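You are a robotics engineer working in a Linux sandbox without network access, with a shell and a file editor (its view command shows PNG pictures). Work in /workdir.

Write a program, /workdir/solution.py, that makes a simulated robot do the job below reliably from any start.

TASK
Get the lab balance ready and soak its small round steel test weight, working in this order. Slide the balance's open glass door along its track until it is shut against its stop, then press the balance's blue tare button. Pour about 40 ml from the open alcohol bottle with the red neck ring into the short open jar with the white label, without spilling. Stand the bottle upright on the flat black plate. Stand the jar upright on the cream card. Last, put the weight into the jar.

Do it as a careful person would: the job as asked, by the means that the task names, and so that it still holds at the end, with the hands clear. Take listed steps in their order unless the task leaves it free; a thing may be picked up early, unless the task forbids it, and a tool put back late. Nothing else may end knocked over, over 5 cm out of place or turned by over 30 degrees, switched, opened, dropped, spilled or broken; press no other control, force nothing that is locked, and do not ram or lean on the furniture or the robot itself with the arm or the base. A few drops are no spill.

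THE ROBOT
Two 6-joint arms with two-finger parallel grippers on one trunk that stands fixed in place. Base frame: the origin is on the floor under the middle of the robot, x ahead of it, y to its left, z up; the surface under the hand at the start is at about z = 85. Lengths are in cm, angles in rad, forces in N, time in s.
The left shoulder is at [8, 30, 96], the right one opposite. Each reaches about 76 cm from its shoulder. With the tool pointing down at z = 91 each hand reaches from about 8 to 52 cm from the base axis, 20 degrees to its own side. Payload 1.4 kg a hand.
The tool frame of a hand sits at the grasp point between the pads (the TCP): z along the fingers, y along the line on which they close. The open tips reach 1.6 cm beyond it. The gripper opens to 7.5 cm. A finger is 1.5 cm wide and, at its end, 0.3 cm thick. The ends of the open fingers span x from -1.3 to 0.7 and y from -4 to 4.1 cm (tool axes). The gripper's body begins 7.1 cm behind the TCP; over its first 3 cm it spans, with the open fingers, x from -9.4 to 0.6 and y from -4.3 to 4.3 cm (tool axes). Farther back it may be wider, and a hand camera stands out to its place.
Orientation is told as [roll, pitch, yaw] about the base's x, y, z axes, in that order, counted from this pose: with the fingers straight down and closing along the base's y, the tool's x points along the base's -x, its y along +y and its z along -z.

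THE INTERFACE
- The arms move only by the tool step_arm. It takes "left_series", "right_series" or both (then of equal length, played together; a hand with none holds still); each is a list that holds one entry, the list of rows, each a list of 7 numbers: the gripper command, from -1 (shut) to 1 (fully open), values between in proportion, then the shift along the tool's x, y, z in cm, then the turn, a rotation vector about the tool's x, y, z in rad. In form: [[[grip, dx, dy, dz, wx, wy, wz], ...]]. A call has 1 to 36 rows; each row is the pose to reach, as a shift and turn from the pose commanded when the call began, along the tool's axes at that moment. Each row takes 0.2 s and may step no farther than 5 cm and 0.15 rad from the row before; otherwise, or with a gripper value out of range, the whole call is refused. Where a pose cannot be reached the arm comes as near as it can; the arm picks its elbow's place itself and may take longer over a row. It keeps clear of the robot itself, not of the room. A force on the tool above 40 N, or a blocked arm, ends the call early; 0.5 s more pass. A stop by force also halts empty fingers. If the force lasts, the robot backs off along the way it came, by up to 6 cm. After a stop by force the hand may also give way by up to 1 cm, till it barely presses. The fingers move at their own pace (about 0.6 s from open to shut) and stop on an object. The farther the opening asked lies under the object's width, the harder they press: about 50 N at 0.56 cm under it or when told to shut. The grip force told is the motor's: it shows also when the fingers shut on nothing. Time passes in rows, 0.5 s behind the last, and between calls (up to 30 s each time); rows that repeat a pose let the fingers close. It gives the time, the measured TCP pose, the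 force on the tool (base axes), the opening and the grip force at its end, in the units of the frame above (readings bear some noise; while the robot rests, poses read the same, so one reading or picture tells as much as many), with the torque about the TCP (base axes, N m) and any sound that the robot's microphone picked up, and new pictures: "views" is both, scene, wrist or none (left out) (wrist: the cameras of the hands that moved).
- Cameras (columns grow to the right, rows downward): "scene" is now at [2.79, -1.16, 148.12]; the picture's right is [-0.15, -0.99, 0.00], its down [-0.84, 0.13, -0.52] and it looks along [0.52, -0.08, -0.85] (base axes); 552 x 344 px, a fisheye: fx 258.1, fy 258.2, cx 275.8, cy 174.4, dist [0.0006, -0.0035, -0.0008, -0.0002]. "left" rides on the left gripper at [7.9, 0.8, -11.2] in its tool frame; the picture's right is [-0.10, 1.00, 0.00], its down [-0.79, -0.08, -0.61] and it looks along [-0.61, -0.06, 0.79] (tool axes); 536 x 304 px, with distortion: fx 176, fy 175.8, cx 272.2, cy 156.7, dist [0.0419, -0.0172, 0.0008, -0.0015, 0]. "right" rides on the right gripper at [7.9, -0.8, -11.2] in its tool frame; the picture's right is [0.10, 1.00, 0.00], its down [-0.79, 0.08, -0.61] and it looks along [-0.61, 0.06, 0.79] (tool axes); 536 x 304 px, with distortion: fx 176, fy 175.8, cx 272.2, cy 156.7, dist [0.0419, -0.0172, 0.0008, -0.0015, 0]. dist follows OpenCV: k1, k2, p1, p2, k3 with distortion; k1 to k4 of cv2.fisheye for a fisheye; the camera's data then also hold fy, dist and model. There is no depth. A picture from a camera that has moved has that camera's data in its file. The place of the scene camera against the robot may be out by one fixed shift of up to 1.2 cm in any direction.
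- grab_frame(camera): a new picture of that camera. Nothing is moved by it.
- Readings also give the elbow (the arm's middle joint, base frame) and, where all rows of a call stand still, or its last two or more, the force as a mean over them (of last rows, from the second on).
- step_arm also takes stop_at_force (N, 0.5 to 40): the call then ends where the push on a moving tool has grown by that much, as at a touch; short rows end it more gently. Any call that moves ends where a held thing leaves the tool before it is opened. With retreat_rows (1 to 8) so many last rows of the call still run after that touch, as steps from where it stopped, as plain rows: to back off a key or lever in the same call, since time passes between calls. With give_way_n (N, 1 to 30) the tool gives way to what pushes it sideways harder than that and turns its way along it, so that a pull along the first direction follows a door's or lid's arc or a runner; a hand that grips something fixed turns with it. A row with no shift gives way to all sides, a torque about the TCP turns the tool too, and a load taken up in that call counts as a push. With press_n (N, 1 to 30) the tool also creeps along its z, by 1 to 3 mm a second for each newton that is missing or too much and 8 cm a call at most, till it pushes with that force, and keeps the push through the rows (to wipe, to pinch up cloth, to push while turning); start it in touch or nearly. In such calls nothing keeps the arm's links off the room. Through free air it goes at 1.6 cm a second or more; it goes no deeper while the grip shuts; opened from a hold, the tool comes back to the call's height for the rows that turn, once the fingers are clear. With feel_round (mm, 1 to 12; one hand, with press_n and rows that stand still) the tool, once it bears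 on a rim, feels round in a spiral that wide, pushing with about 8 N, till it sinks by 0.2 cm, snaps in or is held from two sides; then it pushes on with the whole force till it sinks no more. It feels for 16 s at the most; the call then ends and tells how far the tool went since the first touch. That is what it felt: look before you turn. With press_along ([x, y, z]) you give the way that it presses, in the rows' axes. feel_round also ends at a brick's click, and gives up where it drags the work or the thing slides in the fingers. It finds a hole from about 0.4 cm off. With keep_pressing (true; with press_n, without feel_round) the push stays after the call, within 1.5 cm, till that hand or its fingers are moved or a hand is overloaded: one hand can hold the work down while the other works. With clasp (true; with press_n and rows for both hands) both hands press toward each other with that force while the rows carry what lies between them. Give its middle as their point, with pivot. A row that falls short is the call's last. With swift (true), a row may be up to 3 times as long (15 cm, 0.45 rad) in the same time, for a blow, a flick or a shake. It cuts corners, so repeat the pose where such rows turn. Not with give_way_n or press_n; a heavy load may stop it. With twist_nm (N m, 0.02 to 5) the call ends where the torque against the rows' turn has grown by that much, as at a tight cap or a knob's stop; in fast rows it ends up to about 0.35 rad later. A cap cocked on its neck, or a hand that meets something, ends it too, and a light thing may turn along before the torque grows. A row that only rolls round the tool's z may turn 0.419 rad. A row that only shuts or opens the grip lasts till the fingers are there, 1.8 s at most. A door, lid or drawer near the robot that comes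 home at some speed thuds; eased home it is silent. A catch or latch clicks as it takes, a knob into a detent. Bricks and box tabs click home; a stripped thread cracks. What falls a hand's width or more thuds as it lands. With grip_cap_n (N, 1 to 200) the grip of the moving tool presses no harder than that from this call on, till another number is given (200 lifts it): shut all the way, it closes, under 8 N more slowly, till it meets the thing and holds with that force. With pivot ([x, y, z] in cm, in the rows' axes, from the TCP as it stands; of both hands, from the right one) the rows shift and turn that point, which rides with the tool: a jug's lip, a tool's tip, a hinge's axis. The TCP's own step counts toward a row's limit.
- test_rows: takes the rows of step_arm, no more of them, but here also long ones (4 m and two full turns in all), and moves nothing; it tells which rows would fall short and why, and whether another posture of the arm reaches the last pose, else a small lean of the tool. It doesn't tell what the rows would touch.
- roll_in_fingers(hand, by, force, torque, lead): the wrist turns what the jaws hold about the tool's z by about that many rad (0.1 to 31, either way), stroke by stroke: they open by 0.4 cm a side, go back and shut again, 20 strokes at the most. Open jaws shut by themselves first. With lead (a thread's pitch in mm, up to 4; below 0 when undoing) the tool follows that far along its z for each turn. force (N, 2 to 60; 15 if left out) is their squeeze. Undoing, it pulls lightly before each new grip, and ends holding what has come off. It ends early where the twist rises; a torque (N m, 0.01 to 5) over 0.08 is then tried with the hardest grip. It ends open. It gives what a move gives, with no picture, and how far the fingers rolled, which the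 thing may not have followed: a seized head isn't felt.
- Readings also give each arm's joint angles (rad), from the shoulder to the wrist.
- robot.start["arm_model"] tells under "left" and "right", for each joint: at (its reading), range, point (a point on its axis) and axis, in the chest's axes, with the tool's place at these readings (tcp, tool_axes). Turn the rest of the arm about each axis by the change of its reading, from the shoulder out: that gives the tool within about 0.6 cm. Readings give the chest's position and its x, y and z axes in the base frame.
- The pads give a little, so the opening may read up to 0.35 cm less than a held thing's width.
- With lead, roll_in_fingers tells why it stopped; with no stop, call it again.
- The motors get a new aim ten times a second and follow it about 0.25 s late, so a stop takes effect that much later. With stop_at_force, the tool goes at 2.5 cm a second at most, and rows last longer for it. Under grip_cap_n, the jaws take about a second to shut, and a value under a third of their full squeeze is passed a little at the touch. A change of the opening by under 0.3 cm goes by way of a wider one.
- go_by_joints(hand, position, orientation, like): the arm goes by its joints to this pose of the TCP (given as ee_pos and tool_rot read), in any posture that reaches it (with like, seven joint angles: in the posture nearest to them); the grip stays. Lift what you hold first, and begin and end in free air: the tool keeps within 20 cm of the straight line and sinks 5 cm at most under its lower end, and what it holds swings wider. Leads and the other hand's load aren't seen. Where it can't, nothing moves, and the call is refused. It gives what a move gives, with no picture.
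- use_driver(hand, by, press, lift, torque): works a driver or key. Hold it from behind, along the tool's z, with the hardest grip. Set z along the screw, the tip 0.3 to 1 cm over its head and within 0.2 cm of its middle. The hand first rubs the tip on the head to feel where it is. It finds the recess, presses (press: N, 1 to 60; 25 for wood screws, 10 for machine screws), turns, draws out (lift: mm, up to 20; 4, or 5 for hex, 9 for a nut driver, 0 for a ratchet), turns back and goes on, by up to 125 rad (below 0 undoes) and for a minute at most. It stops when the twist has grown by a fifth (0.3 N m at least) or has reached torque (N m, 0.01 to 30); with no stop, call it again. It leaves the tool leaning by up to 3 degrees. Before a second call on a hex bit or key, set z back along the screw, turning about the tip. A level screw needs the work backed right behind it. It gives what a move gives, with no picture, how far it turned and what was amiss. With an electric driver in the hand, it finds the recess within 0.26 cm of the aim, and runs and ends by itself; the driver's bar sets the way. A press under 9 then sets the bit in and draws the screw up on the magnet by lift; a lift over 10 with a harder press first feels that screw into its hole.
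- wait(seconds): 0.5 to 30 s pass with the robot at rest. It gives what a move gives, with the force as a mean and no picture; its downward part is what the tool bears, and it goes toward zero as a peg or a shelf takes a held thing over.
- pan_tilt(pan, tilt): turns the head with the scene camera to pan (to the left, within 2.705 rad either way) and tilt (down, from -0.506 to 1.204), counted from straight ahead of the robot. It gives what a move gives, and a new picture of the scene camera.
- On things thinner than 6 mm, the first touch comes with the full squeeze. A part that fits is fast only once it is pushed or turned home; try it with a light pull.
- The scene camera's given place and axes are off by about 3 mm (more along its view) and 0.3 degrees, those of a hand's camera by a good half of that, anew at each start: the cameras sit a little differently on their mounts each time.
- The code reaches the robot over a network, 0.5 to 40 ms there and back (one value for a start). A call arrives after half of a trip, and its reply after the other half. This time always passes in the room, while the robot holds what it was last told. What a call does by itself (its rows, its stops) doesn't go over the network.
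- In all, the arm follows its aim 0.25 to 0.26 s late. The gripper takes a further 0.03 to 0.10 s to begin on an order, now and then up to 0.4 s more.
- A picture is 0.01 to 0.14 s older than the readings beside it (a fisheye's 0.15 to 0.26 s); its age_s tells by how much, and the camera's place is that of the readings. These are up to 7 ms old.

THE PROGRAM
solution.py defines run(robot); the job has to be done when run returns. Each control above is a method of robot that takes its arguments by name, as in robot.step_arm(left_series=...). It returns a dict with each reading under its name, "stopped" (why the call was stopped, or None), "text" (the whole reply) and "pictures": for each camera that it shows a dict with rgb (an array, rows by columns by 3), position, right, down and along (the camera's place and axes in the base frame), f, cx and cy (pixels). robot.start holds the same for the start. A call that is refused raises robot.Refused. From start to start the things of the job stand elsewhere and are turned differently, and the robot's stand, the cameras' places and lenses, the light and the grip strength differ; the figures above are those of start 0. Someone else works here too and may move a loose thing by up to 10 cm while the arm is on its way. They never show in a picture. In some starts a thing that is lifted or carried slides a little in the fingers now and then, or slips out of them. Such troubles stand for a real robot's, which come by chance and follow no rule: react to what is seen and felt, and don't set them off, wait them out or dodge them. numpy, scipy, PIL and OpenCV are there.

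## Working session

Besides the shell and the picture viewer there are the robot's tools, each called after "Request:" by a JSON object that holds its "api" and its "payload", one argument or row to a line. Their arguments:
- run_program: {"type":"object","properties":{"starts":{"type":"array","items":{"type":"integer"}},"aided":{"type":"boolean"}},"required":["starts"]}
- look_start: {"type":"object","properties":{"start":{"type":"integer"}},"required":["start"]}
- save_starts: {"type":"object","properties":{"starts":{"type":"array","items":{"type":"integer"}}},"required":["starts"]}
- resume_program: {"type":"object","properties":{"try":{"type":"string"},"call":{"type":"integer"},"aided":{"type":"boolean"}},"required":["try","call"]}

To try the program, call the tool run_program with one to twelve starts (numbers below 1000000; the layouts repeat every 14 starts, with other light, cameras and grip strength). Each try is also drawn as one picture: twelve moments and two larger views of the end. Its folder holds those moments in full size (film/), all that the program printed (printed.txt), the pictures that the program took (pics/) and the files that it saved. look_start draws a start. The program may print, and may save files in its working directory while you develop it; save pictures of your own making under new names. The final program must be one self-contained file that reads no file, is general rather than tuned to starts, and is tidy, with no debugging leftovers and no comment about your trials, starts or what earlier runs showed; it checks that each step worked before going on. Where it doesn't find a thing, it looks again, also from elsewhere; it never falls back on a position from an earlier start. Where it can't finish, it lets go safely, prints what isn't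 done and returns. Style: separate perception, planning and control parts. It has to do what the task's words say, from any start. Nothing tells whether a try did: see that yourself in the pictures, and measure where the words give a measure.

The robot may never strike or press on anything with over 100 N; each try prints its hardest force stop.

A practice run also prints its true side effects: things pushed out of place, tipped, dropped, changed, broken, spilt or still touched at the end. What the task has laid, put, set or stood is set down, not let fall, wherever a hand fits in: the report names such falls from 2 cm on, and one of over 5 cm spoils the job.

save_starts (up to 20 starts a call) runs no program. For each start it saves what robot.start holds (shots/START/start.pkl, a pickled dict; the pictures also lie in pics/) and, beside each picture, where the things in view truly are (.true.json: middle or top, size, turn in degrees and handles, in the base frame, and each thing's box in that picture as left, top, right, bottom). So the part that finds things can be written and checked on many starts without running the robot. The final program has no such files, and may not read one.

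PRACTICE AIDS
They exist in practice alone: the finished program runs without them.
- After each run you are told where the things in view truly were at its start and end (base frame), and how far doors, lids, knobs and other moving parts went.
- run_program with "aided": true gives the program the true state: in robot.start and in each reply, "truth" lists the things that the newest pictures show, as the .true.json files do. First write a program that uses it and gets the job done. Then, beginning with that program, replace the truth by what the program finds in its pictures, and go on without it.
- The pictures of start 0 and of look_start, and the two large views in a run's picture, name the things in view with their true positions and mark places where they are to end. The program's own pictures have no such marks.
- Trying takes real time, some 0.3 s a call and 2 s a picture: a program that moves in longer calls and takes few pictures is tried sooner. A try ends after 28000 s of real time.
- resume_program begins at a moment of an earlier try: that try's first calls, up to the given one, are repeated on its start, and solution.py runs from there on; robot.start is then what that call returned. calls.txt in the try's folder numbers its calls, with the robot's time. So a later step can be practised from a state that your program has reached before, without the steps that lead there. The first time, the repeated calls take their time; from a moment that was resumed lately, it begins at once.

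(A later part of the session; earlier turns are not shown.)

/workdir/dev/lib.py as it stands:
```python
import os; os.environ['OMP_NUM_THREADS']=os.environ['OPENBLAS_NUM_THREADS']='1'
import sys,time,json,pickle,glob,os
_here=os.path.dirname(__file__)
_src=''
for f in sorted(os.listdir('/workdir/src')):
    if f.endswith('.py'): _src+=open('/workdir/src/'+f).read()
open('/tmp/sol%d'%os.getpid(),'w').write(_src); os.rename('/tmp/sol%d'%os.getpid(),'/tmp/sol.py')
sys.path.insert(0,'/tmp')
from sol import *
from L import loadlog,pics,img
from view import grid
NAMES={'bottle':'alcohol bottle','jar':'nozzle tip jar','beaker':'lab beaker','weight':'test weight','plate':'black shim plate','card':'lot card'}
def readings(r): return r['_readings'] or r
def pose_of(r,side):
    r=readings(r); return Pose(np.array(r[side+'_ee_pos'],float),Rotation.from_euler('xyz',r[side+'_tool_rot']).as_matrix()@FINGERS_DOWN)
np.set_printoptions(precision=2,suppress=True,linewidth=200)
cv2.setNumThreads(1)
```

Request:
{"api": "run_program", "payload": {
  "starts": [162,163,165,166,167,168,169,170,171,172,173,174],
  "aided": false
}}

```text
start 162: the program ran to its end; ended at 358 s after 255 calls; force stops 0; side effects: none; picture: runs/041_start162/film.png
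truly, at the start (base frame, cm): lab balance side door middle [75.1, 0.9, 104.2], slid to 10.8 (shut 0.0, open 10.8); alcohol bottle middle [65.8, -11.1, 91.4], turned -122.0 degrees; nozzle tip jar middle [53.9, 18.6, 89.4], turned -47.0 degrees; black shim plate middle [50.7, -13.8, 85.1], turned -32.0 degrees; lot card middle [50.1, 7.3, 85.0], turned -157.0 degrees; lab beaker middle [61.0, -25.0, 89.7], turned -90.0 degrees; nozzle tip middle [55.0, -46.0, 86.5], turned -90.0 degrees; sponge middle [66.0, -41.0, 86.6]; curing box cord middle [75.8, 44.4, 85.8]; lid middle [80.0, -25.0, 85.8], turned -90.0 degrees; curing box plug middle [80.8, 40.0, 90.2], turned -90.0 degrees; balance pan middle [78.6, 15.2, 94.3], turned -150.0 degrees; pre-inked stamp middle [55.0, 70.0, 88.7], turned -90.0 degrees; lab balance middle [77.3, 17.5, 100.5], turned -150.0 degrees
truly, at the end (base frame, cm): lab balance side door middle [69.7, 10.2, 104.2], slid to 0.0 (shut 0.0, open 10.8); lab balance tare button middle [67.4, 22.6, 91.1], slid to -0.0 (shut 0.0, open 0.2); alcohol bottle middle [51.1, -13.7, 91.7], turned -120.0 degrees; nozzle tip jar middle [50.3, 7.1, 89.4], turned -62.0 degrees; black shim plate middle [50.7, -13.8, 85.1], turned -32.0 degrees; lot card middle [50.1, 7.3, 85.0], turned -157.0 degrees; test weight middle [50.4, 7.6, 87.2], turned -102.0 degrees; nozzle tip middle [55.0, -46.0, 86.5], turned -90.0 degrees; nozzle tip middle [55.0, -43.0, 86.5], turned -90.0 degrees; nozzle tip middle [55.0, -40.0, 86.5], turned -90.0 degrees; nozzle tip middle [55.0, -37.0, 86.5], turned -90.0 degrees; pre-inked stamp middle [55.0, 70.0, 88.7], turned -90.0 degrees
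truly, parts that move: lab balance side door slides from 0 (shut) to 108 (open) mm: 108 at the start, -0 to 108 on the way, 0 at the end; white print button slides from 0 (shut) to 4 (open) mm: -0 at the start, -0 to -0 on the way, -0 at the end; printer power switch turns from 0 (shut) to 90 (open) degrees: 90 at the start, 90 to 90 on the way, 90 at the end; lab balance tare button slides from 0 (shut) to 2 (open) mm: -0 at the start, -0 to 2 on the way, -0 at the end; purple start button slides from 0 (shut) to 4 (open) mm: -0 at the start, -0 to -0 on the way, -0 at the end; curing box drawer slides from 0 (shut) to 160 (open) mm: 0 at the start, 0 to 0 on the way, 0 at the end

start 163: the program ran to its end; ended at 312 s after 215 calls; force stops 0; side effects: none; picture: runs/041_start163/film.png
truly, at the start (base frame, cm): lab balance side door middle [70.1, 0.9, 104.2], slid to 10.8 (shut 0.0, open 10.8); alcohol bottle middle [60.2, -9.1, 91.4], turned -13.0 degrees; nozzle tip jar middle [50.3, 20.7, 89.4], turned 7.0 degrees; black shim plate middle [58.7, -3.0, 85.1], turned -155.0 degrees; lot card middle [45.7, 9.3, 85.0], turned -4.0 degrees; test weight middle [50.8, 32.0, 86.8], turned -88.0 degrees; nozzle tip middle [50.0, -43.0, 86.5], turned -90.0 degrees; lab beaker middle [56.0, -25.0, 89.7], turned -90.0 degrees; nozzle tip middle [50.0, -46.0, 86.5], turned -90.0 degrees; sponge middle [61.0, -41.0, 86.6]; curing box cord middle [70.8, 44.4, 85.8]; lid middle [75.0, -25.0, 85.8], turned -90.0 degrees; curing box plug middle [75.8, 40.0, 90.2], turned -90.0 degrees; balance pan middle [73.6, 15.2, 94.3], turned -150.0 degrees; lab balance middle [72.3, 17.5, 100.5], turned -150.0 degrees; degreaser spray bottle middle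 [77.0, -47.0, 96.2], turned 110.0 degrees
truly, at the end (base frame, cm): lab balance side door middle [64.7, 10.2, 104.2], slid to 0.0 (shut 0.0, open 10.8); lab balance tare button middle [62.4, 22.6, 91.1], slid to -0.0 (shut 0.0, open 0.2); alcohol bottle middle [59.2, -3.1, 91.7], turned -9.0 degrees; nozzle tip jar middle [45.6, 9.4, 89.4], turned -11.0 degrees; black shim plate middle [58.7, -3.0, 85.1], turned -155.0 degrees; lot card middle [45.7, 9.3, 85.0], turned -4.0 degrees; test weight middle [45.8, 9.4, 87.2], turned -118.0 degrees; nozzle tip middle [50.0, -46.0, 86.5], turned -90.0 degrees; nozzle tip middle [50.0, -43.0, 86.5], turned -90.0 degrees; nozzle tip middle [50.0, -40.0, 86.5], turned -90.0 degrees; nozzle tip middle [50.0, -37.0, 86.5], turned -90.0 degrees; pre-inked stamp middle [50.0, 70.0, 88.7], turned -90.0 degrees
truly, parts that move: lab balance side door slides from 0 (shut) to 108 (open) mm: 108 at the start, -0 to 108 on the way, 0 at the end; white print button slides from 0 (shut) to 4 (open) mm: -0 at the start, -0 to -0 on the way, -0 at the end; printer power switch turns from 0 (shut) to 90 (open) degrees: 90 at the start, 90 to 90 on the way, 90 at the end; lab balance tare button slides from 0 (shut) to 2 (open) mm: -0 at the start, -0 to 2 on the way, -0 at the end; purple start button slides from 0 (shut) to 4 (open) mm: -0 at the start, -0 to -0 on the way, -0 at the end; curing box drawer slides from 0 (shut) to 160 (open) mm: 0 at the start, 0 to 0 on the way, 0 at the end

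start 165: the program ran to its end; ended at 344 s after 248 calls; force stops 0; side effects: none; picture: runs/041_start165/film.png
truly, at the start (base frame, cm): lab balance side door middle [75.1, 5.9, 104.2], slid to 10.8 (shut 0.0, open 10.8); alcohol bottle middle [66.1, -10.3, 91.4], turned 131.0 degrees; nozzle tip jar middle [51.0, 25.3, 89.4], turned 151.0 degrees; black shim plate middle [49.0, -12.5, 85.1], turned -36.0 degrees; lot card middle [52.2, 9.5, 85.0], turned 175.0 degrees; test weight middle [50.8, 46.0, 86.8], turned 51.0 degrees; nozzle tip middle [55.0, -32.0, 86.5], turned -90.0 degrees; nozzle tip middle [55.0, -35.0, 86.5], turned -90.0 degrees; nozzle tip middle [55.0, -38.0, 86.5], turned -90.0 degrees; nozzle tip middle [55.0, -41.0, 86.5], turned -90.0 degrees; lab beaker middle [61.0, -20.0, 89.7], turned -90.0 degrees; sponge middle [66.0, -36.0, 86.6]; lid middle [80.0, -20.0, 85.8], turned -90.0 degrees; degreaser spray bottle middle [82.0, -42.0, 96.2], turned 110.0 degrees
truly, at the end (base frame, cm): lab balance side door middle [69.7, 15.2, 104.2], slid to 0.0 (shut 0.0, open 10.8); lab balance tare button middle [67.4, 27.6, 91.1], slid to -0.0 (shut 0.0, open 0.2); alcohol bottle middle [49.4, -13.0, 91.7], turned 120.0 degrees; nozzle tip jar middle [52.2, 9.5, 89.4], turned 133.0 degrees; black shim plate middle [49.0, -12.5, 85.1], turned -36.0 degrees; lot card middle [52.2, 9.5, 85.0], turned 175.0 degrees; test weight middle [52.7, 9.7, 87.2], turned 7.0 degrees; nozzle tip middle [55.0, -41.0, 86.5], turned -90.0 degrees; nozzle tip middle [55.0, -38.0, 86.5], turned -90.0 degrees; nozzle tip middle [55.0, -35.0, 86.5], turned -90.0 degrees; nozzle tip middle [55.0, -32.0, 86.5], turned -90.0 degrees
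truly, parts that move: lab balance side door slides from 0 (shut) to 108 (open) mm: 108 at the start, -0 to 108 on the way, 0 at the end; lab balance tare button slides from 0 (shut) to 2 (open) mm: -0 at the start, -0 to 2 on the way, -0 at the end; printer power switch turns from 0 (shut) to 90 (open) degrees: 90 at the start, 90 to 90 on the way, 90 at the end; white print button slides from 0 (shut) to 4 (open) mm: -0 at the start, -0 to -0 on the way, -0 at the end; curing box drawer slides from 0 (shut) to 160 (open) mm: 0 at the start, 0 to 0 on the way, 0 at the end; curing time dial turns from 0 (shut) to 180 (open) degrees: 0 at the start, 0 to 0 on the way, 0 at the end

start 166: the program ran to its end; ended at 351 s after 243 calls; force stops 0; side effects: none; picture: runs/041_start166/film.png
truly, at the start (base frame, cm): lab balance side door middle [80.1, -9.1, 104.2], slid to 10.8 (shut 0.0, open 10.8); lab balance tare button middle [72.4, 12.6, 91.1], slid to -0.0 (shut 0.0, open 0.2); alcohol bottle middle [71.2, -21.9, 91.4], turned 10.0 degrees; nozzle tip jar middle [55.4, 14.3, 89.4], turned -89.0 degrees; black shim plate middle [57.9, -22.6, 85.1], turned 172.0 degrees; lot card middle [58.4, -2.8, 85.0], turned -107.0 degrees; test weight middle [61.5, 26.0, 86.8], turned 177.0 degrees; lab beaker middle [66.0, -35.0, 89.7], turned -90.0 degrees; nozzle tip middle [60.0, -50.0, 86.5], turned -90.0 degrees; nozzle tip middle [60.0, -53.0, 86.5], turned -90.0 degrees; nozzle tip middle [60.0, -56.0, 86.5], turned -90.0 degrees; pre-inked stamp middle [60.0, 60.0, 88.7], turned -90.0 degrees; sponge middle [71.0, -51.0, 86.6]; curing box cord middle [80.8, 34.4, 85.8]
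truly, at the end (base frame, cm): lab balance side door middle [74.7, 0.2, 104.2], slid to 0.0 (shut 0.0, open 10.8); lab balance tare button middle [72.4, 12.6, 91.1], slid to -0.0 (shut 0.0, open 0.2); alcohol bottle middle [58.3, -22.8, 91.7], turned 10.0 degrees; nozzle tip jar middle [58.3, -2.8, 89.4], turned -106.0 degrees; black shim plate middle [57.9, -22.6, 85.1], turned 172.0 degrees; lot card middle [58.4, -2.8, 85.0], turned -107.0 degrees; test weight middle [58.3, -2.9, 87.2], turned 153.0 degrees; nozzle tip middle [60.0, -50.0, 86.5], turned -90.0 degrees
truly, parts that move: lab balance side door slides from 0 (shut) to 108 (open) mm: 108 at the start, -0 to 108 on the way, 0 at the end; lab balance tare button slides from 0 (shut) to 2 (open) mm: -0 at the start, -0 to 2 on the way, -0 at the end; printer power switch turns from 0 (shut) to 90 (open) degrees: 90 at the start, 90 to 90 on the way, 90 at the end; white print button slides from 0 (shut) to 4 (open) mm: -0 at the start, -0 to -0 on the way, -0 at the end; purple start button slides from 0 (shut) to 4 (open) mm: -0 at the start, -0 to -0 on the way, -0 at the end; curing box drawer slides from 0 (shut) to 160 (open) mm: 0 at the start, 0 to 0 on the way, 0 at the end; curing time dial turns from 0 (shut) to 180 (open) degrees: 0 at the start, 0 to 0 on the way, 0 at the end

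start 167: the program ran to its end; ended at 284 s after 198 calls; force stops 0; side effects: none; picture: runs/041_start167/film.png
truly, at the start (base frame, cm): lab balance side door middle [57.3, -56.0, 104.2], slid to 10.8 (shut 0.0, open 10.8); alcohol bottle middle [43.6, -53.7, 91.4], turned -134.0 degrees; nozzle tip jar middle [53.8, -30.8, 89.4], turned 108.0 degrees; black shim plate middle [32.3, -49.3, 85.1], turned 0.0 degrees; lot card middle [40.2, -39.8, 85.0], turned 173.0 degrees; test weight middle [63.4, -10.3, 86.8], turned -179.0 degrees; balance pan middle [69.8, -48.3, 94.3], turned 165.0 degrees; lab beaker middle [29.0, -64.3, 89.7], turned -135.0 degrees; lab balance middle [70.5, -45.8, 100.5], turned 165.0 degrees
truly, at the end (base frame, cm): lab balance side door middle [60.1, -45.6, 104.2], slid to 0.0 (shut 0.0, open 10.8); lab balance tare button middle [67.2, -35.2, 91.1], slid to -0.0 (shut 0.0, open 0.2); alcohol bottle middle [32.7, -49.6, 91.7], turned -141.0 degrees; nozzle tip jar middle [39.6, -39.5, 89.4], turned 84.0 degrees; black shim plate middle [32.3, -49.3, 85.1], turned 0.0 degrees; lot card middle [40.2, -39.8, 85.0], turned 173.0 degrees; test weight middle [39.5, -39.7, 87.2], turned 146.0 degrees; lab beaker middle [29.0, -64.3, 89.7], turned -135.0 degrees; nozzle tip middle [16.3, -68.6, 86.5], turned -135.0 degrees; nozzle tip middle [14.1, -70.7, 86.5], turned -135.0 degrees; nozzle tip middle [12.0, -72.8, 86.5], turned -135.0 degrees; nozzle tip middle [9.9, -75.0, 86.5], turned -135.0 degrees; sponge middle [21.2, -79.2, 86.6]; lid middle [42.4, -77.8, 85.8], turned -135.0 degrees
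truly, parts that move: lab balance side door slides from 0 (shut) to 108 (open) mm: 108 at the start, -0 to 108 on the way, 0 at the end; white print button slides from 0 (shut) to 4 (open) mm: -0 at the start, -0 to -0 on the way, -0 at the end; printer power switch turns from 0 (shut) to 90 (open) degrees: 90 at the start, 90 to 90 on the way, 90 at the end; lab balance tare button slides from 0 (shut) to 2 (open) mm: -0 at the start, -0 to 2 on the way, -0 at the end; curing box drawer slides from 0 (shut) to 160 (open) mm: 0 at the start, 0 to 0 on the way, 0 at the end

start 168: the program ran to its end; ended at 316 s after 224 calls; force stops 0; side effects: none; picture: runs/041_start168/film.png
truly, at the start (base frame, cm): lab balance side door middle [70.1, 0.9, 104.2], slid to 10.8 (shut 0.0, open 10.8); alcohol bottle middle [55.9, -15.9, 91.4], turned 14.0 degrees; nozzle tip jar middle [49.6, 17.3, 89.4], turned -38.0 degrees; black shim plate middle [48.3, -8.5, 85.1], turned -114.0 degrees; lot card middle [45.3, 6.9, 85.0], turned -70.0 degrees; test weight middle [43.1, 34.9, 86.8], turned 108.0 degrees; lab beaker middle [56.0, -25.0, 89.7], turned -90.0 degrees; nozzle tip middle [50.0, -46.0, 86.5], turned -90.0 degrees; sponge middle [61.0, -41.0, 86.6]; curing box cord middle [70.8, 44.4, 85.8]; lid middle [75.0, -25.0, 85.8], turned -90.0 degrees; curing box plug middle [75.8, 40.0, 90.2], turned -90.0 degrees; balance pan middle [73.6, 15.2, 94.3], turned -150.0 degrees; lab balance middle [72.3, 17.5, 100.5], turned -150.0 degrees; degreaser spray bottle middle [77.0, -47.0, 96.2], turned 110.0 degrees; pre-inked stamp middle [50.0, 70.0, 88.7], turned -90.0 degrees
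truly, at the end (base frame, cm): lab balance side door middle [64.7, 10.2, 104.2], slid to 0.0 (shut 0.0, open 10.8); lab balance tare button middle [62.4, 22.6, 91.1], slid to -0.0 (shut 0.0, open 0.2); alcohol bottle middle [48.7, -8.7, 91.7], turned 31.0 degrees; nozzle tip jar middle [45.3, 6.7, 89.4], turned -51.0 degrees; black shim plate middle [48.3, -8.5, 85.1], turned -114.0 degrees; lot card middle [45.3, 6.9, 85.0], turned -70.0 degrees; test weight middle [45.2, 6.1, 87.2], turned 75.0 degrees; nozzle tip middle [50.0, -46.0, 86.5], turned -90.0 degrees; nozzle tip middle [50.0, -43.0, 86.5], turned -90.0 degrees; nozzle tip middle [50.0, -40.0, 86.5], turned -90.0 degrees; nozzle tip middle [50.0, -37.0, 86.5], turned -90.0 degrees; pre-inked stamp middle [50.0, 70.0, 88.7], turned -90.0 degrees
truly, parts that move: lab balance side door slides from 0 (shut) to 108 (open) mm: 108 at the start, -0 to 108 on the way, 0 at the end; white print button slides from 0 (shut) to 4 (open) mm: -0 at the start, -0 to -0 on the way, -0 at the end; printer power switch turns from 0 (shut) to 90 (open) degrees: 90 at the start, 90 to 90 on the way, 90 at the end; lab balance tare button slides from 0 (shut) to 2 (open) mm: -0 at the start, -0 to 2 on the way, -0 at the end; purple start button slides from 0 (shut) to 4 (open) mm: -0 at the start, -0 to -0 on the way, -0 at the end; curing box drawer slides from 0 (shut) to 160 (open) mm: 0 at the start, 0 to 0 on the way, 0 at the end

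start 169: the program ran to its end; ended at 344 s after 238 calls; force stops 0; side effects: none; picture: runs/041_start169/film.png
truly, at the start (base frame, cm): lab balance side door middle [75.1, -4.1, 104.2], slid to 10.8 (shut 0.0, open 10.8); alcohol bottle middle [66.4, -15.8, 91.4], turned 99.0 degrees; nozzle tip jar middle [58.0, 14.0, 89.4], turned -90.0 degrees; black shim plate middle [51.9, -16.8, 85.1], turned -112.0 degrees; lot card middle [48.7, 9.3, 85.0], turned -80.0 degrees; test weight middle [50.7, 29.8, 86.8], turned -45.0 degrees; lab beaker middle [61.0, -30.0, 89.7], turned -90.0 degrees; nozzle tip middle [55.0, -48.0, 86.5], turned -90.0 degrees; nozzle tip middle [55.0, -51.0, 86.5], turned -90.0 degrees; sponge middle [66.0, -46.0, 86.6]; curing box cord middle [75.8, 39.4, 85.8]; pre-inked stamp middle [55.0, 65.0, 88.7], turned -90.0 degrees; lid middle [80.0, -30.0, 85.8], turned -90.0 degrees; curing box plug middle [80.8, 35.0, 90.2], turned -90.0 degrees; balance pan middle [78.6, 10.2, 94.3], turned -150.0 degrees
truly, at the end (base frame, cm): lab balance side door middle [69.7, 5.2, 104.2], slid to 0.0 (shut 0.0, open 10.8); lab balance tare button middle [67.4, 17.6, 91.1], slid to -0.0 (shut 0.0, open 0.2); alcohol bottle middle [52.4, -16.7, 91.7], turned 94.0 degrees; nozzle tip jar middle [48.6, 9.4, 89.4], turned -87.0 degrees; black shim plate middle [51.9, -16.8, 85.1], turned -112.0 degrees; lot card middle [48.7, 9.3, 85.0], turned -80.0 degrees; test weight middle [48.4, 9.7, 87.2], turned -71.0 degrees; nozzle tip middle [55.0, -51.0, 86.5], turned -90.0 degrees; nozzle tip middle [55.0, -48.0, 86.5], turned -90.0 degrees; nozzle tip middle [55.0, -45.0, 86.5], turned -90.0 degrees; nozzle tip middle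 [55.0, -42.0, 86.5], turned -90.0 degrees; pre-inked stamp middle [55.0, 65.0, 88.7], turned -90.0 degrees
truly, parts that move: lab balance side door slides from 0 (shut) to 108 (open) mm: 108 at the start, -0 to 108 on the way, 0 at the end; white print button slides from 0 (shut) to 4 (open) mm: -0 at the start, -0 to -0 on the way, -0 at the end; printer power switch turns from 0 (shut) to 90 (open) degrees: 90 at the start, 90 to 90 on the way, 90 at the end; lab balance tare button slides from 0 (shut) to 2 (open) mm: -0 at the start, -0 to 2 on the way, -0 at the end; purple start button slides from 0 (shut) to 4 (open) mm: -0 at the start, -0 to -0 on the way, -0 at the end; curing box drawer slides from 0 (shut) to 160 (open) mm: 0 at the start, 0 to 0 on the way, 0 at the end

start 170: the program ran to its end; ended at 334 s after 230 calls; force stops 0; side effects: none; picture: runs/041_start170/film.png
truly, at the start (base frame, cm): lab balance side door middle [75.1, -9.1, 104.2], slid to 10.8 (shut 0.0, open 10.8); lab balance tare button middle [67.4, 12.6, 91.1], slid to -0.0 (shut 0.0, open 0.2); alcohol bottle middle [66.1, -24.0, 91.4], turned -95.0 degrees; nozzle tip jar middle [51.5, 14.0, 89.4], turned -101.0 degrees; black shim plate middle [56.1, -25.7, 85.1], turned -171.0 degrees; lot card middle [50.4, -4.1, 85.0], turned 5.0 degrees; test weight middle [53.5, 26.1, 86.8], turned -176.0 degrees; lab beaker middle [61.0, -35.0, 89.7], turned -90.0 degrees; nozzle tip middle [55.0, -50.0, 86.5], turned -90.0 degrees; nozzle tip middle [55.0, -53.0, 86.5], turned -90.0 degrees; nozzle tip middle [55.0, -56.0, 86.5], turned -90.0 degrees; pre-inked stamp middle [55.0, 60.0, 88.7], turned -90.0 degrees; sponge middle [66.0, -51.0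, 86.6]; curing box cord middle [75.8, 34.4, 85.8]; curing box plug middle [80.8, 30.0, 90.2], turned -90.0 degrees; lid middle [80.0, -35.0, 85.8], turned -90.0 degrees
truly, at the end (base frame, cm): lab balance side door middle [69.7, 0.2, 104.2], slid to 0.0 (shut 0.0, open 10.8); lab balance tare button middle [67.4, 12.6, 91.1], slid to -0.0 (shut 0.0, open 0.2); alcohol bottle middle [56.4, -25.8, 91.7], turned -79.0 degrees; nozzle tip jar middle [50.6, -4.0, 89.4], turned -118.0 degrees; black shim plate middle [56.1, -25.7, 85.1], turned -171.0 degrees; lot card middle [50.4, -4.1, 85.0], turned 5.0 degrees; test weight middle [50.8, -4.4, 87.2], turned 156.0 degrees; nozzle tip middle [55.0, -50.0, 86.5], turned -90.0 degrees; nozzle tip middle [55.0, -53.0, 86.5], turned -90.0 degrees; nozzle tip middle [55.0, -47.0, 86.5], turned -90.0 degrees; pre-inked stamp middle [55.0, 60.0, 88.7], turned -90.0 degrees
truly, parts that move: lab balance side door slides from 0 (shut) to 108 (open) mm: 108 at the start, -0 to 108 on the way, 0 at the end; lab balance tare button slides from 0 (shut) to 2 (open) mm: -0 at the start, -0 to 2 on the way, -0 at the end; white print button slides from 0 (shut) to 4 (open) mm: -0 at the start, -0 to -0 on the way, -0 at the end; printer power switch turns from 0 (shut) to 90 (open) degrees: 90 at the start, 90 to 90 on the way, 90 at the end; purple start button slides from 0 (shut) to 4 (open) mm: -0 at the start, -0 to -0 on the way, -0 at the end; curing box drawer slides from 0 (shut) to 160 (open) mm: 0 at the start, 0 to 0 on the way, 0 at the end; curing time dial turns from 0 (shut) to 180 (open) degrees: 0 at the start, 0 to 0 on the way, 0 at the end

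start 171: the program ran to its end; ended at 328 s after 231 calls; force stops 0; side effects: none; picture: runs/041_start171/film.png
truly, at the start (base frame, cm): lab balance side door middle [70.1, 0.9, 104.2], slid to 10.8 (shut 0.0, open 10.8); alcohol bottle middle [48.9, -6.6, 91.4], turned 63.0 degrees; nozzle tip jar middle [45.5, 17.4, 89.4], turned -99.0 degrees; black shim plate middle [45.4, -20.8, 85.1], turned -138.0 degrees; lot card middle [45.1, 5.7, 85.0], turned 50.0 degrees; test weight middle [43.7, 37.2, 86.8], turned -104.0 degrees; lab beaker middle [56.0, -25.0, 89.7], turned -90.0 degrees; nozzle tip middle [50.0, -46.0, 86.5], turned -90.0 degrees; sponge middle [61.0, -41.0, 86.6]; curing box cord middle [70.8, 44.4, 85.8]; lid middle [75.0, -25.0, 85.8], turned -90.0 degrees; curing box plug middle [75.8, 40.0, 90.2], turned -90.0 degrees; balance pan middle [73.6, 15.2, 94.3], turned -150.0 degrees; lab balance middle [72.3, 17.5, 100.5], turned -150.0 degrees; degreaser spray bottle middle [77.0, -47.0, 96.2], turned 110.0 degrees; pre-inked stamp middle [50.0, 70.0, 88.7], turned -90.0 degrees
truly, at the end (base frame, cm): lab balance side door middle [64.7, 10.2, 104.2], slid to 0.0 (shut 0.0, open 10.8); lab balance tare button middle [62.4, 22.6, 91.1], slid to -0.0 (shut 0.0, open 0.2); alcohol bottle middle [45.9, -20.6, 91.7], turned 48.0 degrees; nozzle tip jar middle [45.1, 5.8, 89.4], turned -113.0 degrees; black shim plate middle [45.4, -20.8, 85.1], turned -138.0 degrees; lot card middle [45.1, 5.7, 85.0], turned 50.0 degrees; test weight middle [45.3, 5.6, 87.2], turned -148.0 degrees; nozzle tip middle [50.0, -46.0, 86.5], turned -90.0 degrees; nozzle tip middle [50.0, -43.0, 86.5], turned -90.0 degrees;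 nozzle tip middle [50.0, -40.0, 86.5], turned -90.0 degrees; nozzle tip middle [50.0, -37.0, 86.5], turned -90.0 degrees; pre-inked stamp middle [50.0, 70.0, 88.7], turned -90.0 degrees
truly, parts that move: lab balance side door slides from 0 (shut) to 108 (open) mm: 108 at the start, -0 to 108 on the way, 0 at the end; white print button slides from 0 (shut) to 4 (open) mm: -0 at the start, -0 to -0 on the way, -0 at the end; printer power switch turns from 0 (shut) to 90 (open) degrees: 90 at the start, 90 to 90 on the way, 90 at the end; lab balance tare button slides from 0 (shut) to 2 (open) mm: -0 at the start, -0 to 2 on the way, -0 at the end; purple start button slides from 0 (shut) to 4 (open) mm: -0 at the start, -0 to -0 on the way, -0 at the end; curing box drawer slides from 0 (shut) to 160 (open) mm: 0 at the start, 0 to 0 on the way, 0 at the end; degreaser spray bottle trigger turns from 0 (shut) to 20 (open) degrees: -0 at the start, -0 to -0 on the way, -0 at the end

start 172: the program ran to its end; ended at 329 s after 238 calls; force stops 0; side effects: none; picture: runs/041_start172/film.png
truly, at the start (base frame, cm): lab balance side door middle [75.1, 5.9, 104.2], slid to 10.8 (shut 0.0, open 10.8); alcohol bottle middle [63.8, -10.8, 91.4], turned -30.0 degrees; nozzle tip jar middle [50.5, 32.3, 89.4], turned -52.0 degrees; black shim plate middle [56.5, -4.2, 85.1], turned -155.0 degrees; lot card middle [50.4, 7.2, 85.0], turned 175.0 degrees; nozzle tip middle [55.0, -32.0, 86.5], turned -90.0 degrees; nozzle tip middle [55.0, -35.0, 86.5], turned -90.0 degrees; nozzle tip middle [55.0, -38.0, 86.5], turned -90.0 degrees; lab beaker middle [61.0, -20.0, 89.7], turned -90.0 degrees; sponge middle [66.0, -36.0, 86.6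]; lid middle [80.0, -20.0, 85.8], turned -90.0 degrees; degreaser spray bottle middle [82.0, -42.0, 96.2], turned 110.0 degrees
truly, at the end (base frame, cm): lab balance side door middle [69.7, 15.2, 104.2], slid to 0.0 (shut 0.0, open 10.8); lab balance tare button middle [67.4, 27.6, 91.1], slid to -0.0 (shut 0.0, open 0.2); alcohol bottle middle [56.9, -4.5, 91.7], turned -28.0 degrees; nozzle tip jar middle [50.2, 7.2, 89.4], turned -80.0 degrees; black shim plate middle [56.5, -4.2, 85.1], turned -155.0 degrees; lot card middle [50.4, 7.2, 85.0], turned 175.0 degrees; test weight middle [49.9, 7.7, 87.2], turned -108.0 degrees; nozzle tip middle [55.0, -41.0, 86.5], turned -90.0 degrees; nozzle tip middle [55.0, -38.0, 86.5], turned -90.0 degrees; nozzle tip middle [55.0, -35.0, 86.5], turned -90.0 degrees
truly, parts that move: lab balance side door slides from 0 (shut) to 108 (open) mm: 108 at the start, -0 to 108 on the way, 0 at the end; lab balance tare button slides from 0 (shut) to 2 (open) mm: -0 at the start, -0 to 2 on the way, -0 at the end; white print button slides from 0 (shut) to 4 (open) mm: -0 at the start, -0 to -0 on the way, -0 at the end; printer power switch turns from 0 (shut) to 90 (open) degrees: 90 at the start, 90 to 90 on the way, 90 at the end; curing box drawer slides from 0 (shut) to 160 (open) mm: 0 at the start, 0 to 0 on the way, 0 at the end

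start 173: the program ran to its end; ended at 323 s after 220 calls; force stops 0; side effects: none; picture: runs/041_start173/film.png
truly, at the start (base frame, cm): lab balance side door middle [75.1, -4.1, 104.2], slid to 10.8 (shut 0.0, open 10.8); lab balance tare button middle [67.4, 17.6, 91.1], slid to -0.0 (shut 0.0, open 0.2); alcohol bottle middle [66.3, -16.6, 91.4], turned 157.0 degrees; nozzle tip jar middle [53.7, 11.8, 89.4], turned 158.0 degrees; black shim plate middle [56.2, -20.2, 85.1], turned 154.0 degrees; lot card middle [55.0, 2.0, 85.0], turned -90.0 degrees; test weight middle [49.4, 26.0, 86.8], turned 64.0 degrees; lab beaker middle [61.0, -30.0, 89.7], turned -90.0 degrees; nozzle tip middle [55.0, -48.0, 86.5], turned -90.0 degrees; nozzle tip middle [55.0, -51.0, 86.5], turned -90.0 degrees; sponge middle [66.0, -46.0, 86.6]; curing box cord middle [75.8, 39.4, 85.8]; pre-inked stamp middle [55.0, 65.0, 88.7], turned -90.0 degrees; lid middle [80.0, -30.0, 85.8], turned -90.0 degrees; curing box plug middle [80.8, 35.0, 90.2], turned -90.0 degrees; balance pan middle [78.6, 10.2, 94.3], turned -150.0 degrees
truly, at the end (base frame, cm): lab balance side door middle [69.7, 5.2, 104.2], slid to 0.0 (shut 0.0, open 10.8); lab balance tare button middle [67.4, 17.6, 91.1], slid to -0.0 (shut 0.0, open 0.2); alcohol bottle middle [56.6, -20.2, 91.7], turned 171.0 degrees; nozzle tip jar middle [55.0, 1.9, 89.4], turned 149.0 degrees; black shim plate middle [56.2, -20.2, 85.1], turned 154.0 degrees; lot card middle [55.0, 2.0, 85.0], turned -90.0 degrees; test weight middle [55.2, 1.9, 87.2], turned 36.0 degrees; nozzle tip middle [55.0, -51.0, 86.5], turned -90.0 degrees; nozzle tip middle [55.0, -48.0, 86.5], turned -90.0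 degrees; nozzle tip middle [55.0, -45.0, 86.5], turned -90.0 degrees; nozzle tip middle [55.0, -42.0, 86.5], turned -90.0 degrees; pre-inked stamp middle [55.0, 65.0, 88.7], turned -90.0 degrees
truly, parts that move: lab balance side door slides from 0 (shut) to 108 (open) mm: 108 at the start, -0 to 108 on the way, 0 at the end; lab balance tare button slides from 0 (shut) to 2 (open) mm: -0 at the start, -0 to 2 on the way, -0 at the end; printer power switch turns from 0 (shut) to 90 (open) degrees: 90 at the start, 90 to 90 on the way, 90 at the end; white print button slides from 0 (shut) to 4 (open) mm: -0 at the start, -0 to -0 on the way, -0 at the end; purple start button slides from 0 (shut) to 4 (open) mm: -0 at the start, -0 to -0 on the way, -0 at the end; curing box drawer slides from 0 (shut) to 160 (open) mm: 0 at the start, 0 to 0 on the way, 0 at the end

start 174: the program ran to its end; ended at 331 s after 232 calls; force stops 0; side effects: none; picture: runs/041_start174/film.png
truly, at the start (base frame, cm): lab balance side door middle [75.1, -4.1, 104.2], slid to 10.8 (shut 0.0, open 10.8); lab balance tare button middle [67.4, 17.6, 91.1], slid to -0.0 (shut 0.0, open 0.2); alcohol bottle middle [60.1, -12.3, 91.4], turned -18.0 degrees; nozzle tip jar middle [53.1, 12.0, 89.4], turned 67.0 degrees; black shim plate middle [56.8, -17.3, 85.1], turned 157.0 degrees; lot card middle [49.4, 1.6, 85.0], turned 78.0 degrees; test weight middle [55.4, 29.5, 86.8], turned -42.0 degrees; lab beaker middle [61.0, -30.0, 89.7], turned -90.0 degrees; nozzle tip middle [55.0, -48.0, 86.5], turned -90.0 degrees; nozzle tip middle [55.0, -51.0, 86.5], turned -90.0 degrees; sponge middle [66.0, -46.0, 86.6]; curing box cord middle [75.8,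 39.4, 85.8]; pre-inked stamp middle [55.0, 65.0, 88.7], turned -90.0 degrees; lid middle [80.0, -30.0, 85.8], turned -90.0 degrees; curing box plug middle [80.8, 35.0, 90.2], turned -90.0 degrees; balance pan middle [78.6, 10.2, 94.3], turned -150.0 degrees
truly, at the end (base frame, cm): lab balance side door middle [69.7, 5.2, 104.2], slid to 0.0 (shut 0.0, open 10.8); lab balance tare button middle [67.4, 17.6, 91.1], slid to -0.0 (shut 0.0, open 0.2); alcohol bottle middle [57.3, -17.3, 91.7], turned -28.0 degrees; nozzle tip jar middle [49.2, 1.6, 89.4], turned 54.0 degrees; black shim plate middle [56.7, -17.4, 85.1], turned 157.0 degrees; lot card middle [49.4, 1.6, 85.0], turned 78.0 degrees; test weight middle [49.3, 1.6, 87.2], turned -76.0 degrees; nozzle tip middle [55.0, -51.0, 86.5], turned -90.0 degrees; nozzle tip middle [55.0, -48.0, 86.5], turned -90.0 degrees; nozzle tip middle [55.0, -45.0, 86.5], turned -90.0 degrees; pre-inked stamp middle [55.0, 65.0, 88.7], turned -90.0 degrees; nozzle tip middle [55.0, -42.0, 86.5], turned -90.0 degrees
truly, parts that move: lab balance side door slides from 0 (shut) to 108 (open) mm: 108 at the start, -0 to 108 on the way, 0 at the end; lab balance tare button slides from 0 (shut) to 2 (open) mm: -0 at the start, -0 to 2 on the way, -0 at the end; printer power switch turns from 0 (shut) to 90 (open) degrees: 90 at the start, 90 to 90 on the way, 90 at the end; white print button slides from 0 (shut) to 4 (open) mm: -0 at the start, -0 to -0 on the way, -0 at the end; purple start button slides from 0 (shut) to 4 (open) mm: -0 at the start, -0 to -0 on the way, -0 at the end; curing box drawer slides from 0 (shut) to 160 (open) mm: 0 at the start, 0 to 0 on the way, 0 at the end; degreaser spray bottle trigger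 turns from 0 (shut) to 20 (open) degrees: -0 at the start, -0 to -0 on the way, -0 at the end; curing time dial turns from 0 (shut) to 180 (open) degrees: 0 at the start, 0 to 0 on the way, 0 at the end
```

```bash
cd /workdir; for d in runs/041_start*; do echo "$d pan_tilt=$(grep -c pan_tilt $d/calls.txt) printed=[$(cat $d/printed.txt | head -5)] pics=$(ls $d/pics | wc -l)"; done; head -30 runs/041_start162/calls.txt; cat dev/lv5.py
```

```text
runs/041_start162 pan_tilt=2 printed=[] pics=198
runs/041_start163 pan_tilt=2 printed=[] pics=164
runs/041_start165 pan_tilt=3 printed=[] pics=196
runs/041_start166 pan_tilt=2 printed=[] pics=186
runs/041_start167 pan_tilt=3 printed=[] pics=164
runs/041_start168 pan_tilt=2 printed=[] pics=172
runs/041_start169 pan_tilt=2 printed=[] pics=180
runs/041_start170 pan_tilt=2 printed=[] pics=188
runs/041_start171 pan_tilt=2 printed=[] pics=178
runs/041_start172 pan_tilt=2 printed=[] pics=194
runs/041_start173 pan_tilt=2 printed=[] pics=168
runs/041_start174 pan_tilt=2 printed=[] pics=174
1 2.6 s step_arm
2 5.5 s step_arm
3 8.0 s step_arm
4 11.0 s step_arm
5 12.2 s pan_tilt
6 13.3 s pan_tilt
7 20.8 s step_arm
8 20.8 s grab_frame
9 22.8 s step_arm
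10 22.8 s grab_frame
11 24.9 s step_arm
12 27.8 s step_arm
13 29.4 s step_arm
14 29.4 s grab_frame
15 31.4 s step_arm
16 31.4 s grab_frame
17 33.2 s step_arm
18 34.9 s step_arm
19 36.2 s step_arm
20 37.6 s step_arm
21 37.6 s grab_frame
22 39.3 s step_arm
23 40.6 s step_arm
24 41.9 s step_arm
25 41.9 s grab_frame
26 43.5 s step_arm
27 45.3 s step_arm
28 46.6 s step_arm
29 46.6 s grab_frame
30 50.6 s step_arm
# lv5.py RUN start... : level of the bottle on the plate; its place is read from the last head picture's fit or given as start:x,y
from lv2 import *
import re
def strip(view,pose,r,lo,hi,label):
    cam=view.pose; e=within(pose,cam.p); a0=bearing(e); half=np.arccos(r/norm(level(e)))*.9; st=.0125
    A,Z=np.meshgrid(a0+np.linspace(-half,half,150),np.arange(hi,lo-.001,-st))
    px=view.pixels(within(cam,carried(pose,np.stack([r*np.cos(A),r*np.sin(A),Z],-1))))
    im=cv2.remap(np.float32(view.rgb[...,::-1]),np.float32(px),None,cv2.INTER_CUBIC)
    im=np.uint8(np.clip(128+3.5*(im-cv2.GaussianBlur(im,(0,0),30)),0,255))
    for z in np.arange(lo,hi+.01,.1):
        y=int(round((hi-z)/st)); big=abs(z*2-round(z*2))<.01; cv2.line(im,(0,y),(10 if big else 4,y),(0,255,255),1)
        if big: cv2.putText(im,'%.1f'%z,(11,y+4),0,.35,(0,255,255),1)
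    cv2.putText(im,label,(38,12),0,.4,(0,255,0),1); return im
row=[]
for a in sys.argv[2:]:
    s,e=a.split(':'); e=np.array(e.split(','),float); d=f'/workdir/runs/{sys.argv[1]}_start{s}'
    vs=list(views(d)); n=len(vs); foot=np.r_[e,85.3]; out=[]
    for i,v in vs[n*2//5:]:
        if not 15<norm(v.pose.p-foot)<27 or not v.shows(v.pixels(within(v.pose,foot+np.array([[0,0,0],[0,0,12.]]))),10).all(): continue
        m=OutlineFit(Edges(v),v.pose,BODIES['bottle'],Pose(foot,np.eye(3)),lambda p:np.zeros(len(p),bool)).match(np.diag(spreads(2.5,1.0)**2))
        if m.pose.R[2,2]>.99: out.append((i,m.quality,v,m.pose))
    if not out: print(s,'none'); continue
    good=[o for o in out if o[1]>max(x[1] for x in out)-.12]; i,q,v,pose=good[-1]
    print(s,i,'%.2f'%q,end=' | '); row.append(strip(v,pose,2.95,4,7,f'{s} #{i}'))
half=(len(row)+1)//2; row+=[row[0]*0]*(2*half-len(row))
cv2.imwrite('/tmp/v.png',np.vstack([np.hstack(row[:half]),np.hstack(row[half:])]))
```

View /workdir/runs/041_start162/film.png

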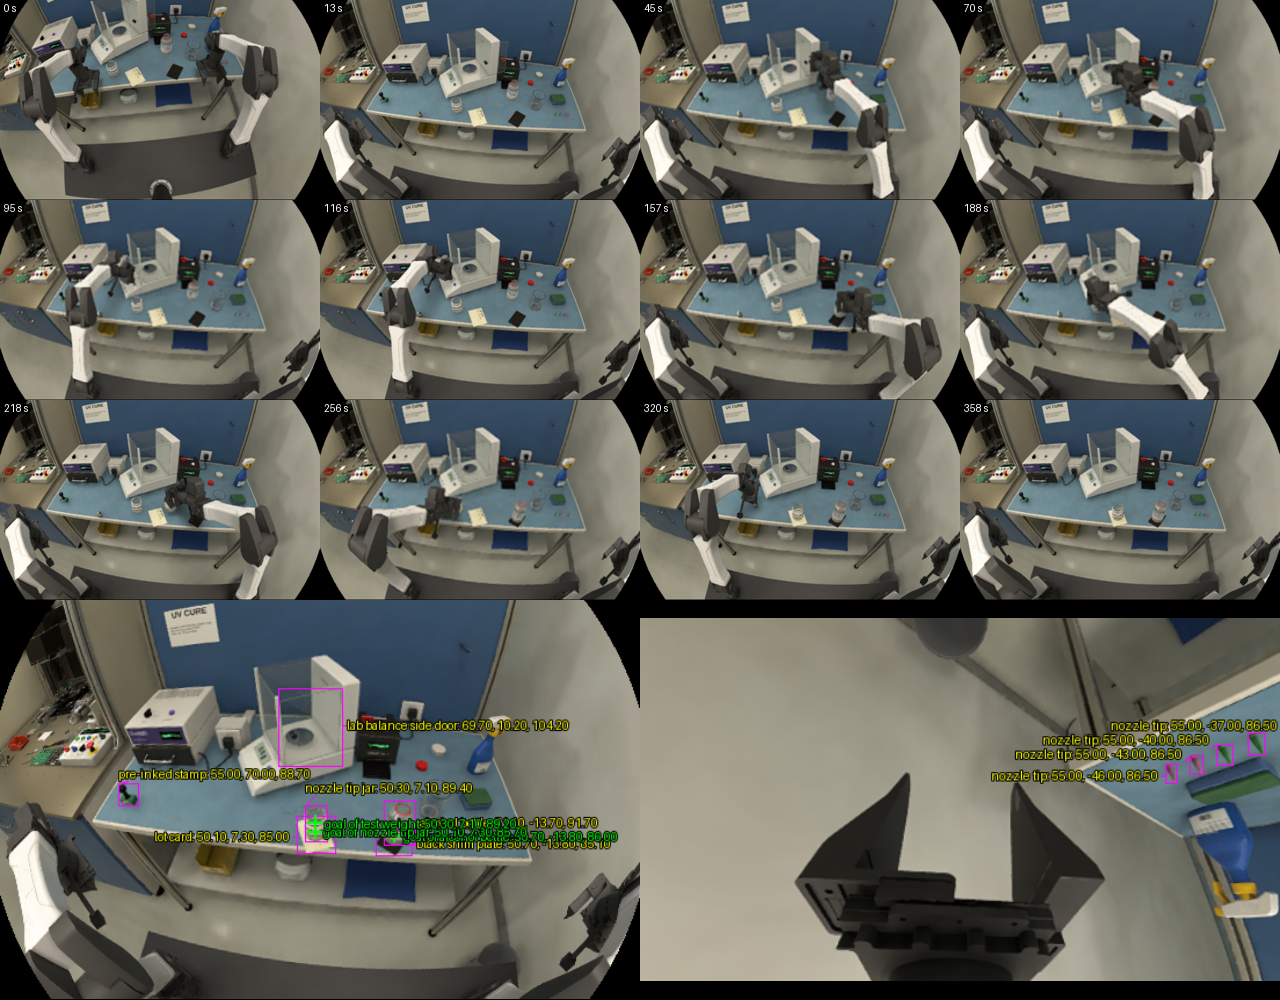

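```bash
cd /workdir/dev; export MALLOC_TRIM_THRESHOLD_=1000000000 MALLOC_MMAP_THRESHOLD_=1000000000; time python3 lv5.py 041 162:51.1,-13.7 163:59.2,-3.1 165:49.4,-13.0 166:58.3,-22.8 167:32.7,-49.6 168:48.7,-8.7 169:52.4,-16.7 170:56.4,-25.8 171:45.9,-20.6 172:56.9,-4.5 173:56.6,-20.2 174:57.3,-17.3; ls /workdir/runs/041_start162
```

```text
162 196 0.58 | 163 166 0.78 | 165 176 0.74 | 166 186 0.78 | 167 162 0.71 | 168 159 0.77 | 169 173 0.76 | 170 165 0.74 | 171 171 0.80 | 172 161 0.74 | 173 171 0.79 | 174 159 0.72 | calls.txt
film
film.png
pics
printed.txt
solution.py
real	0m10.522s
user	0m9.621s
sys	0m0.248s
```

View /tmp/v.png

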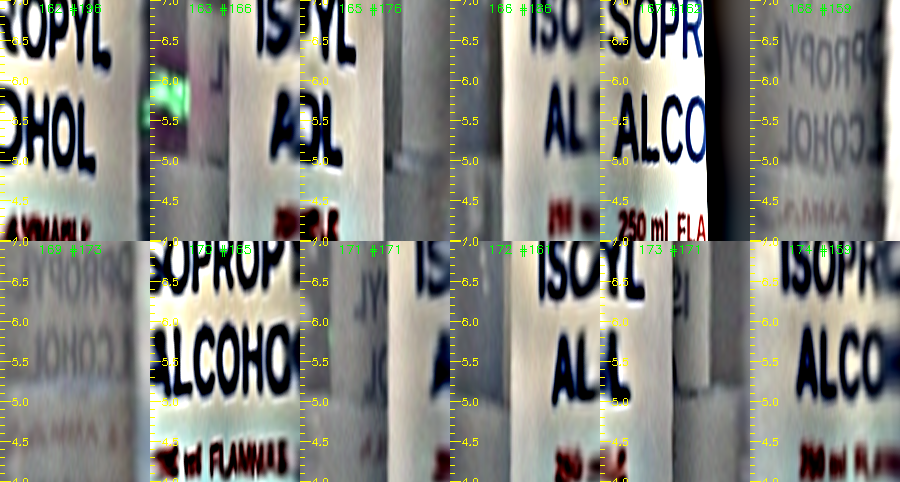

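```bash
cd /workdir/dev; cat lv2.py; cat lv4.py; grep -n "FIRST_DROP\|POURED_PER_TILT" ../src/*.py | head
```

```text
# lv2.py : liquid levels from the pics of clean runs.  args: PREFIX start:bx,by:ex,ey ...
from lib import *
def unwrap(view,cam,pose,r,top,label=''):
    e=within(pose,cam.p); a0=bearing(e); half=np.arccos(r/norm(level(e)))*.95
    A,Z=np.meshgrid(a0+np.linspace(-half,half,130),np.arange(top,-.01,-.025))
    px=view.pixels(within(cam,carried(pose,np.stack([r*np.cos(A),r*np.sin(A),Z],-1))))
    im=cv2.remap(np.float32(view.rgb[...,::-1]),np.float32(px),None,cv2.INTER_CUBIC)
    im=np.uint8(np.clip(128+3.0*(im-cv2.GaussianBlur(im,(0,0),40)),0,255))
    for z in range(int(top)+1):
        y=int((top-z)/.025); cv2.line(im,(0,y),(8,y),(0,255,255),1); cv2.putText(im,str(z),(9,y+4),0,.35,(0,255,255),1)
    cv2.putText(im,label,(25,12),0,.45,(0,255,0),1); return im
def views(d):
    for f in sorted(glob.glob(d+'/pics/*_left.png')+glob.glob(d+'/pics/*_right.png')):
        p=json.load(open(f[:-3]+'json')); p['rgb']=cv2.imread(f)[...,::-1]; yield int(os.path.basename(f)[:3]),View(p)
def best(vs,name,foot):
    out=[]
    for i,v in vs:
        if not 15<norm(v.pose.p-foot)<25 or not v.shows(v.pixels(within(v.pose,foot+np.array([[0,0,0],[0,0,12.]]))),10).all(): continue
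        m=OutlineFit(Edges(v),v.pose,BODIES[name],Pose(foot,np.eye(3)),lambda p:np.zeros(len(p),bool)).match(np.diag(spreads(2.5,1.0)**2))
        if m.pose.R[2,2]>.99: out.append((m.quality,i,v,m.pose))
    return max(out,key=lambda o:o[0])
if __name__=='__main__':
    rows=[[],[]]
    for a in sys.argv[2:]:
        s,b,e=a.split(':'); b,e=[np.array(x.split(','),float) for x in (b,e)]
        vs=list(views(f'/workdir/runs/{sys.argv[1]}_start{s}')); n=len(vs)
        for row,part,foot in ((rows[0],vs[n//8:n*2//5],np.r_[b,85]),(rows[1],vs[n*3//5:],np.r_[e,85.3])):
            q,i,v,pose=best(part,'bottle',foot); print(s,i,'%.2f'%q,end=' | '); row.append(unwrap(v,v.pose,pose,3.0,9,f'{s} #{i}'))
    cv2.imwrite('/tmp/v.png',np.vstack([np.hstack(r) for r in rows]))
# lv4.py run:start:ex,ey ... zoomed level of the bottle on the plate
from lv2 import *
def strip(view,pose,r,lo,hi,label):
    cam=view.pose; e=within(pose,cam.p); a0=bearing(e); half=np.arccos(r/norm(level(e)))*.9; st=.0125
    A,Z=np.meshgrid(a0+np.linspace(-half,half,150),np.arange(hi,lo-.001,-st))
    px=view.pixels(within(cam,carried(pose,np.stack([r*np.cos(A),r*np.sin(A),Z],-1))))
    im=cv2.remap(np.float32(view.rgb[...,::-1]),np.float32(px),None,cv2.INTER_CUBIC)
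    im=np.uint8(np.clip(128+3.5*(im-cv2.GaussianBlur(im,(0,0),30)),0,255))
    for z in np.arange(lo,hi+.01,.1):
        y=int(round((hi-z)/st)); big=abs(z*2-round(z*2))<.01; cv2.line(im,(0,y),(10 if big else 4,y),(0,255,255),1)
        if big: cv2.putText(im,'%.1f'%z,(11,y+4),0,.35,(0,255,255),1)
    cv2.putText(im,label,(38,12),0,.4,(0,255,0),1); return im
row=[]
for a in sys.argv[1:]:
    r,s,e=a.split(':'); e=np.array(e.split(','),float)
    vs=list(views(f'/workdir/runs/{r}_start{s}')); n=len(vs)
    q,i,v,pose=best(vs[n*3//5:],'bottle',np.r_[e,85.3]); row.append(strip(v,pose,2.95,4,8,f'{r} {s} #{i}'))
cv2.imwrite('/tmp/v.png',np.hstack(row))
../src/0_base.py:59:FIRST_DROP, POURED_PER_TILT = 76.15 * DEG, 7.8 / DEG
../src/4_job.py:463:        goal = FIRST_DROP + AMOUNT / POURED_PER_TILT
../src/4_job.py:465:            self._tip(arm, plan, self.place("jar"), min(goal, max(self._tilt() + 3 * DEG, FIRST_DROP + 2 * DEG)), 0.05)
../src/4_job.py:472:        poured = (self._tilt() - FIRST_DROP) * POURED_PER_TILT
```

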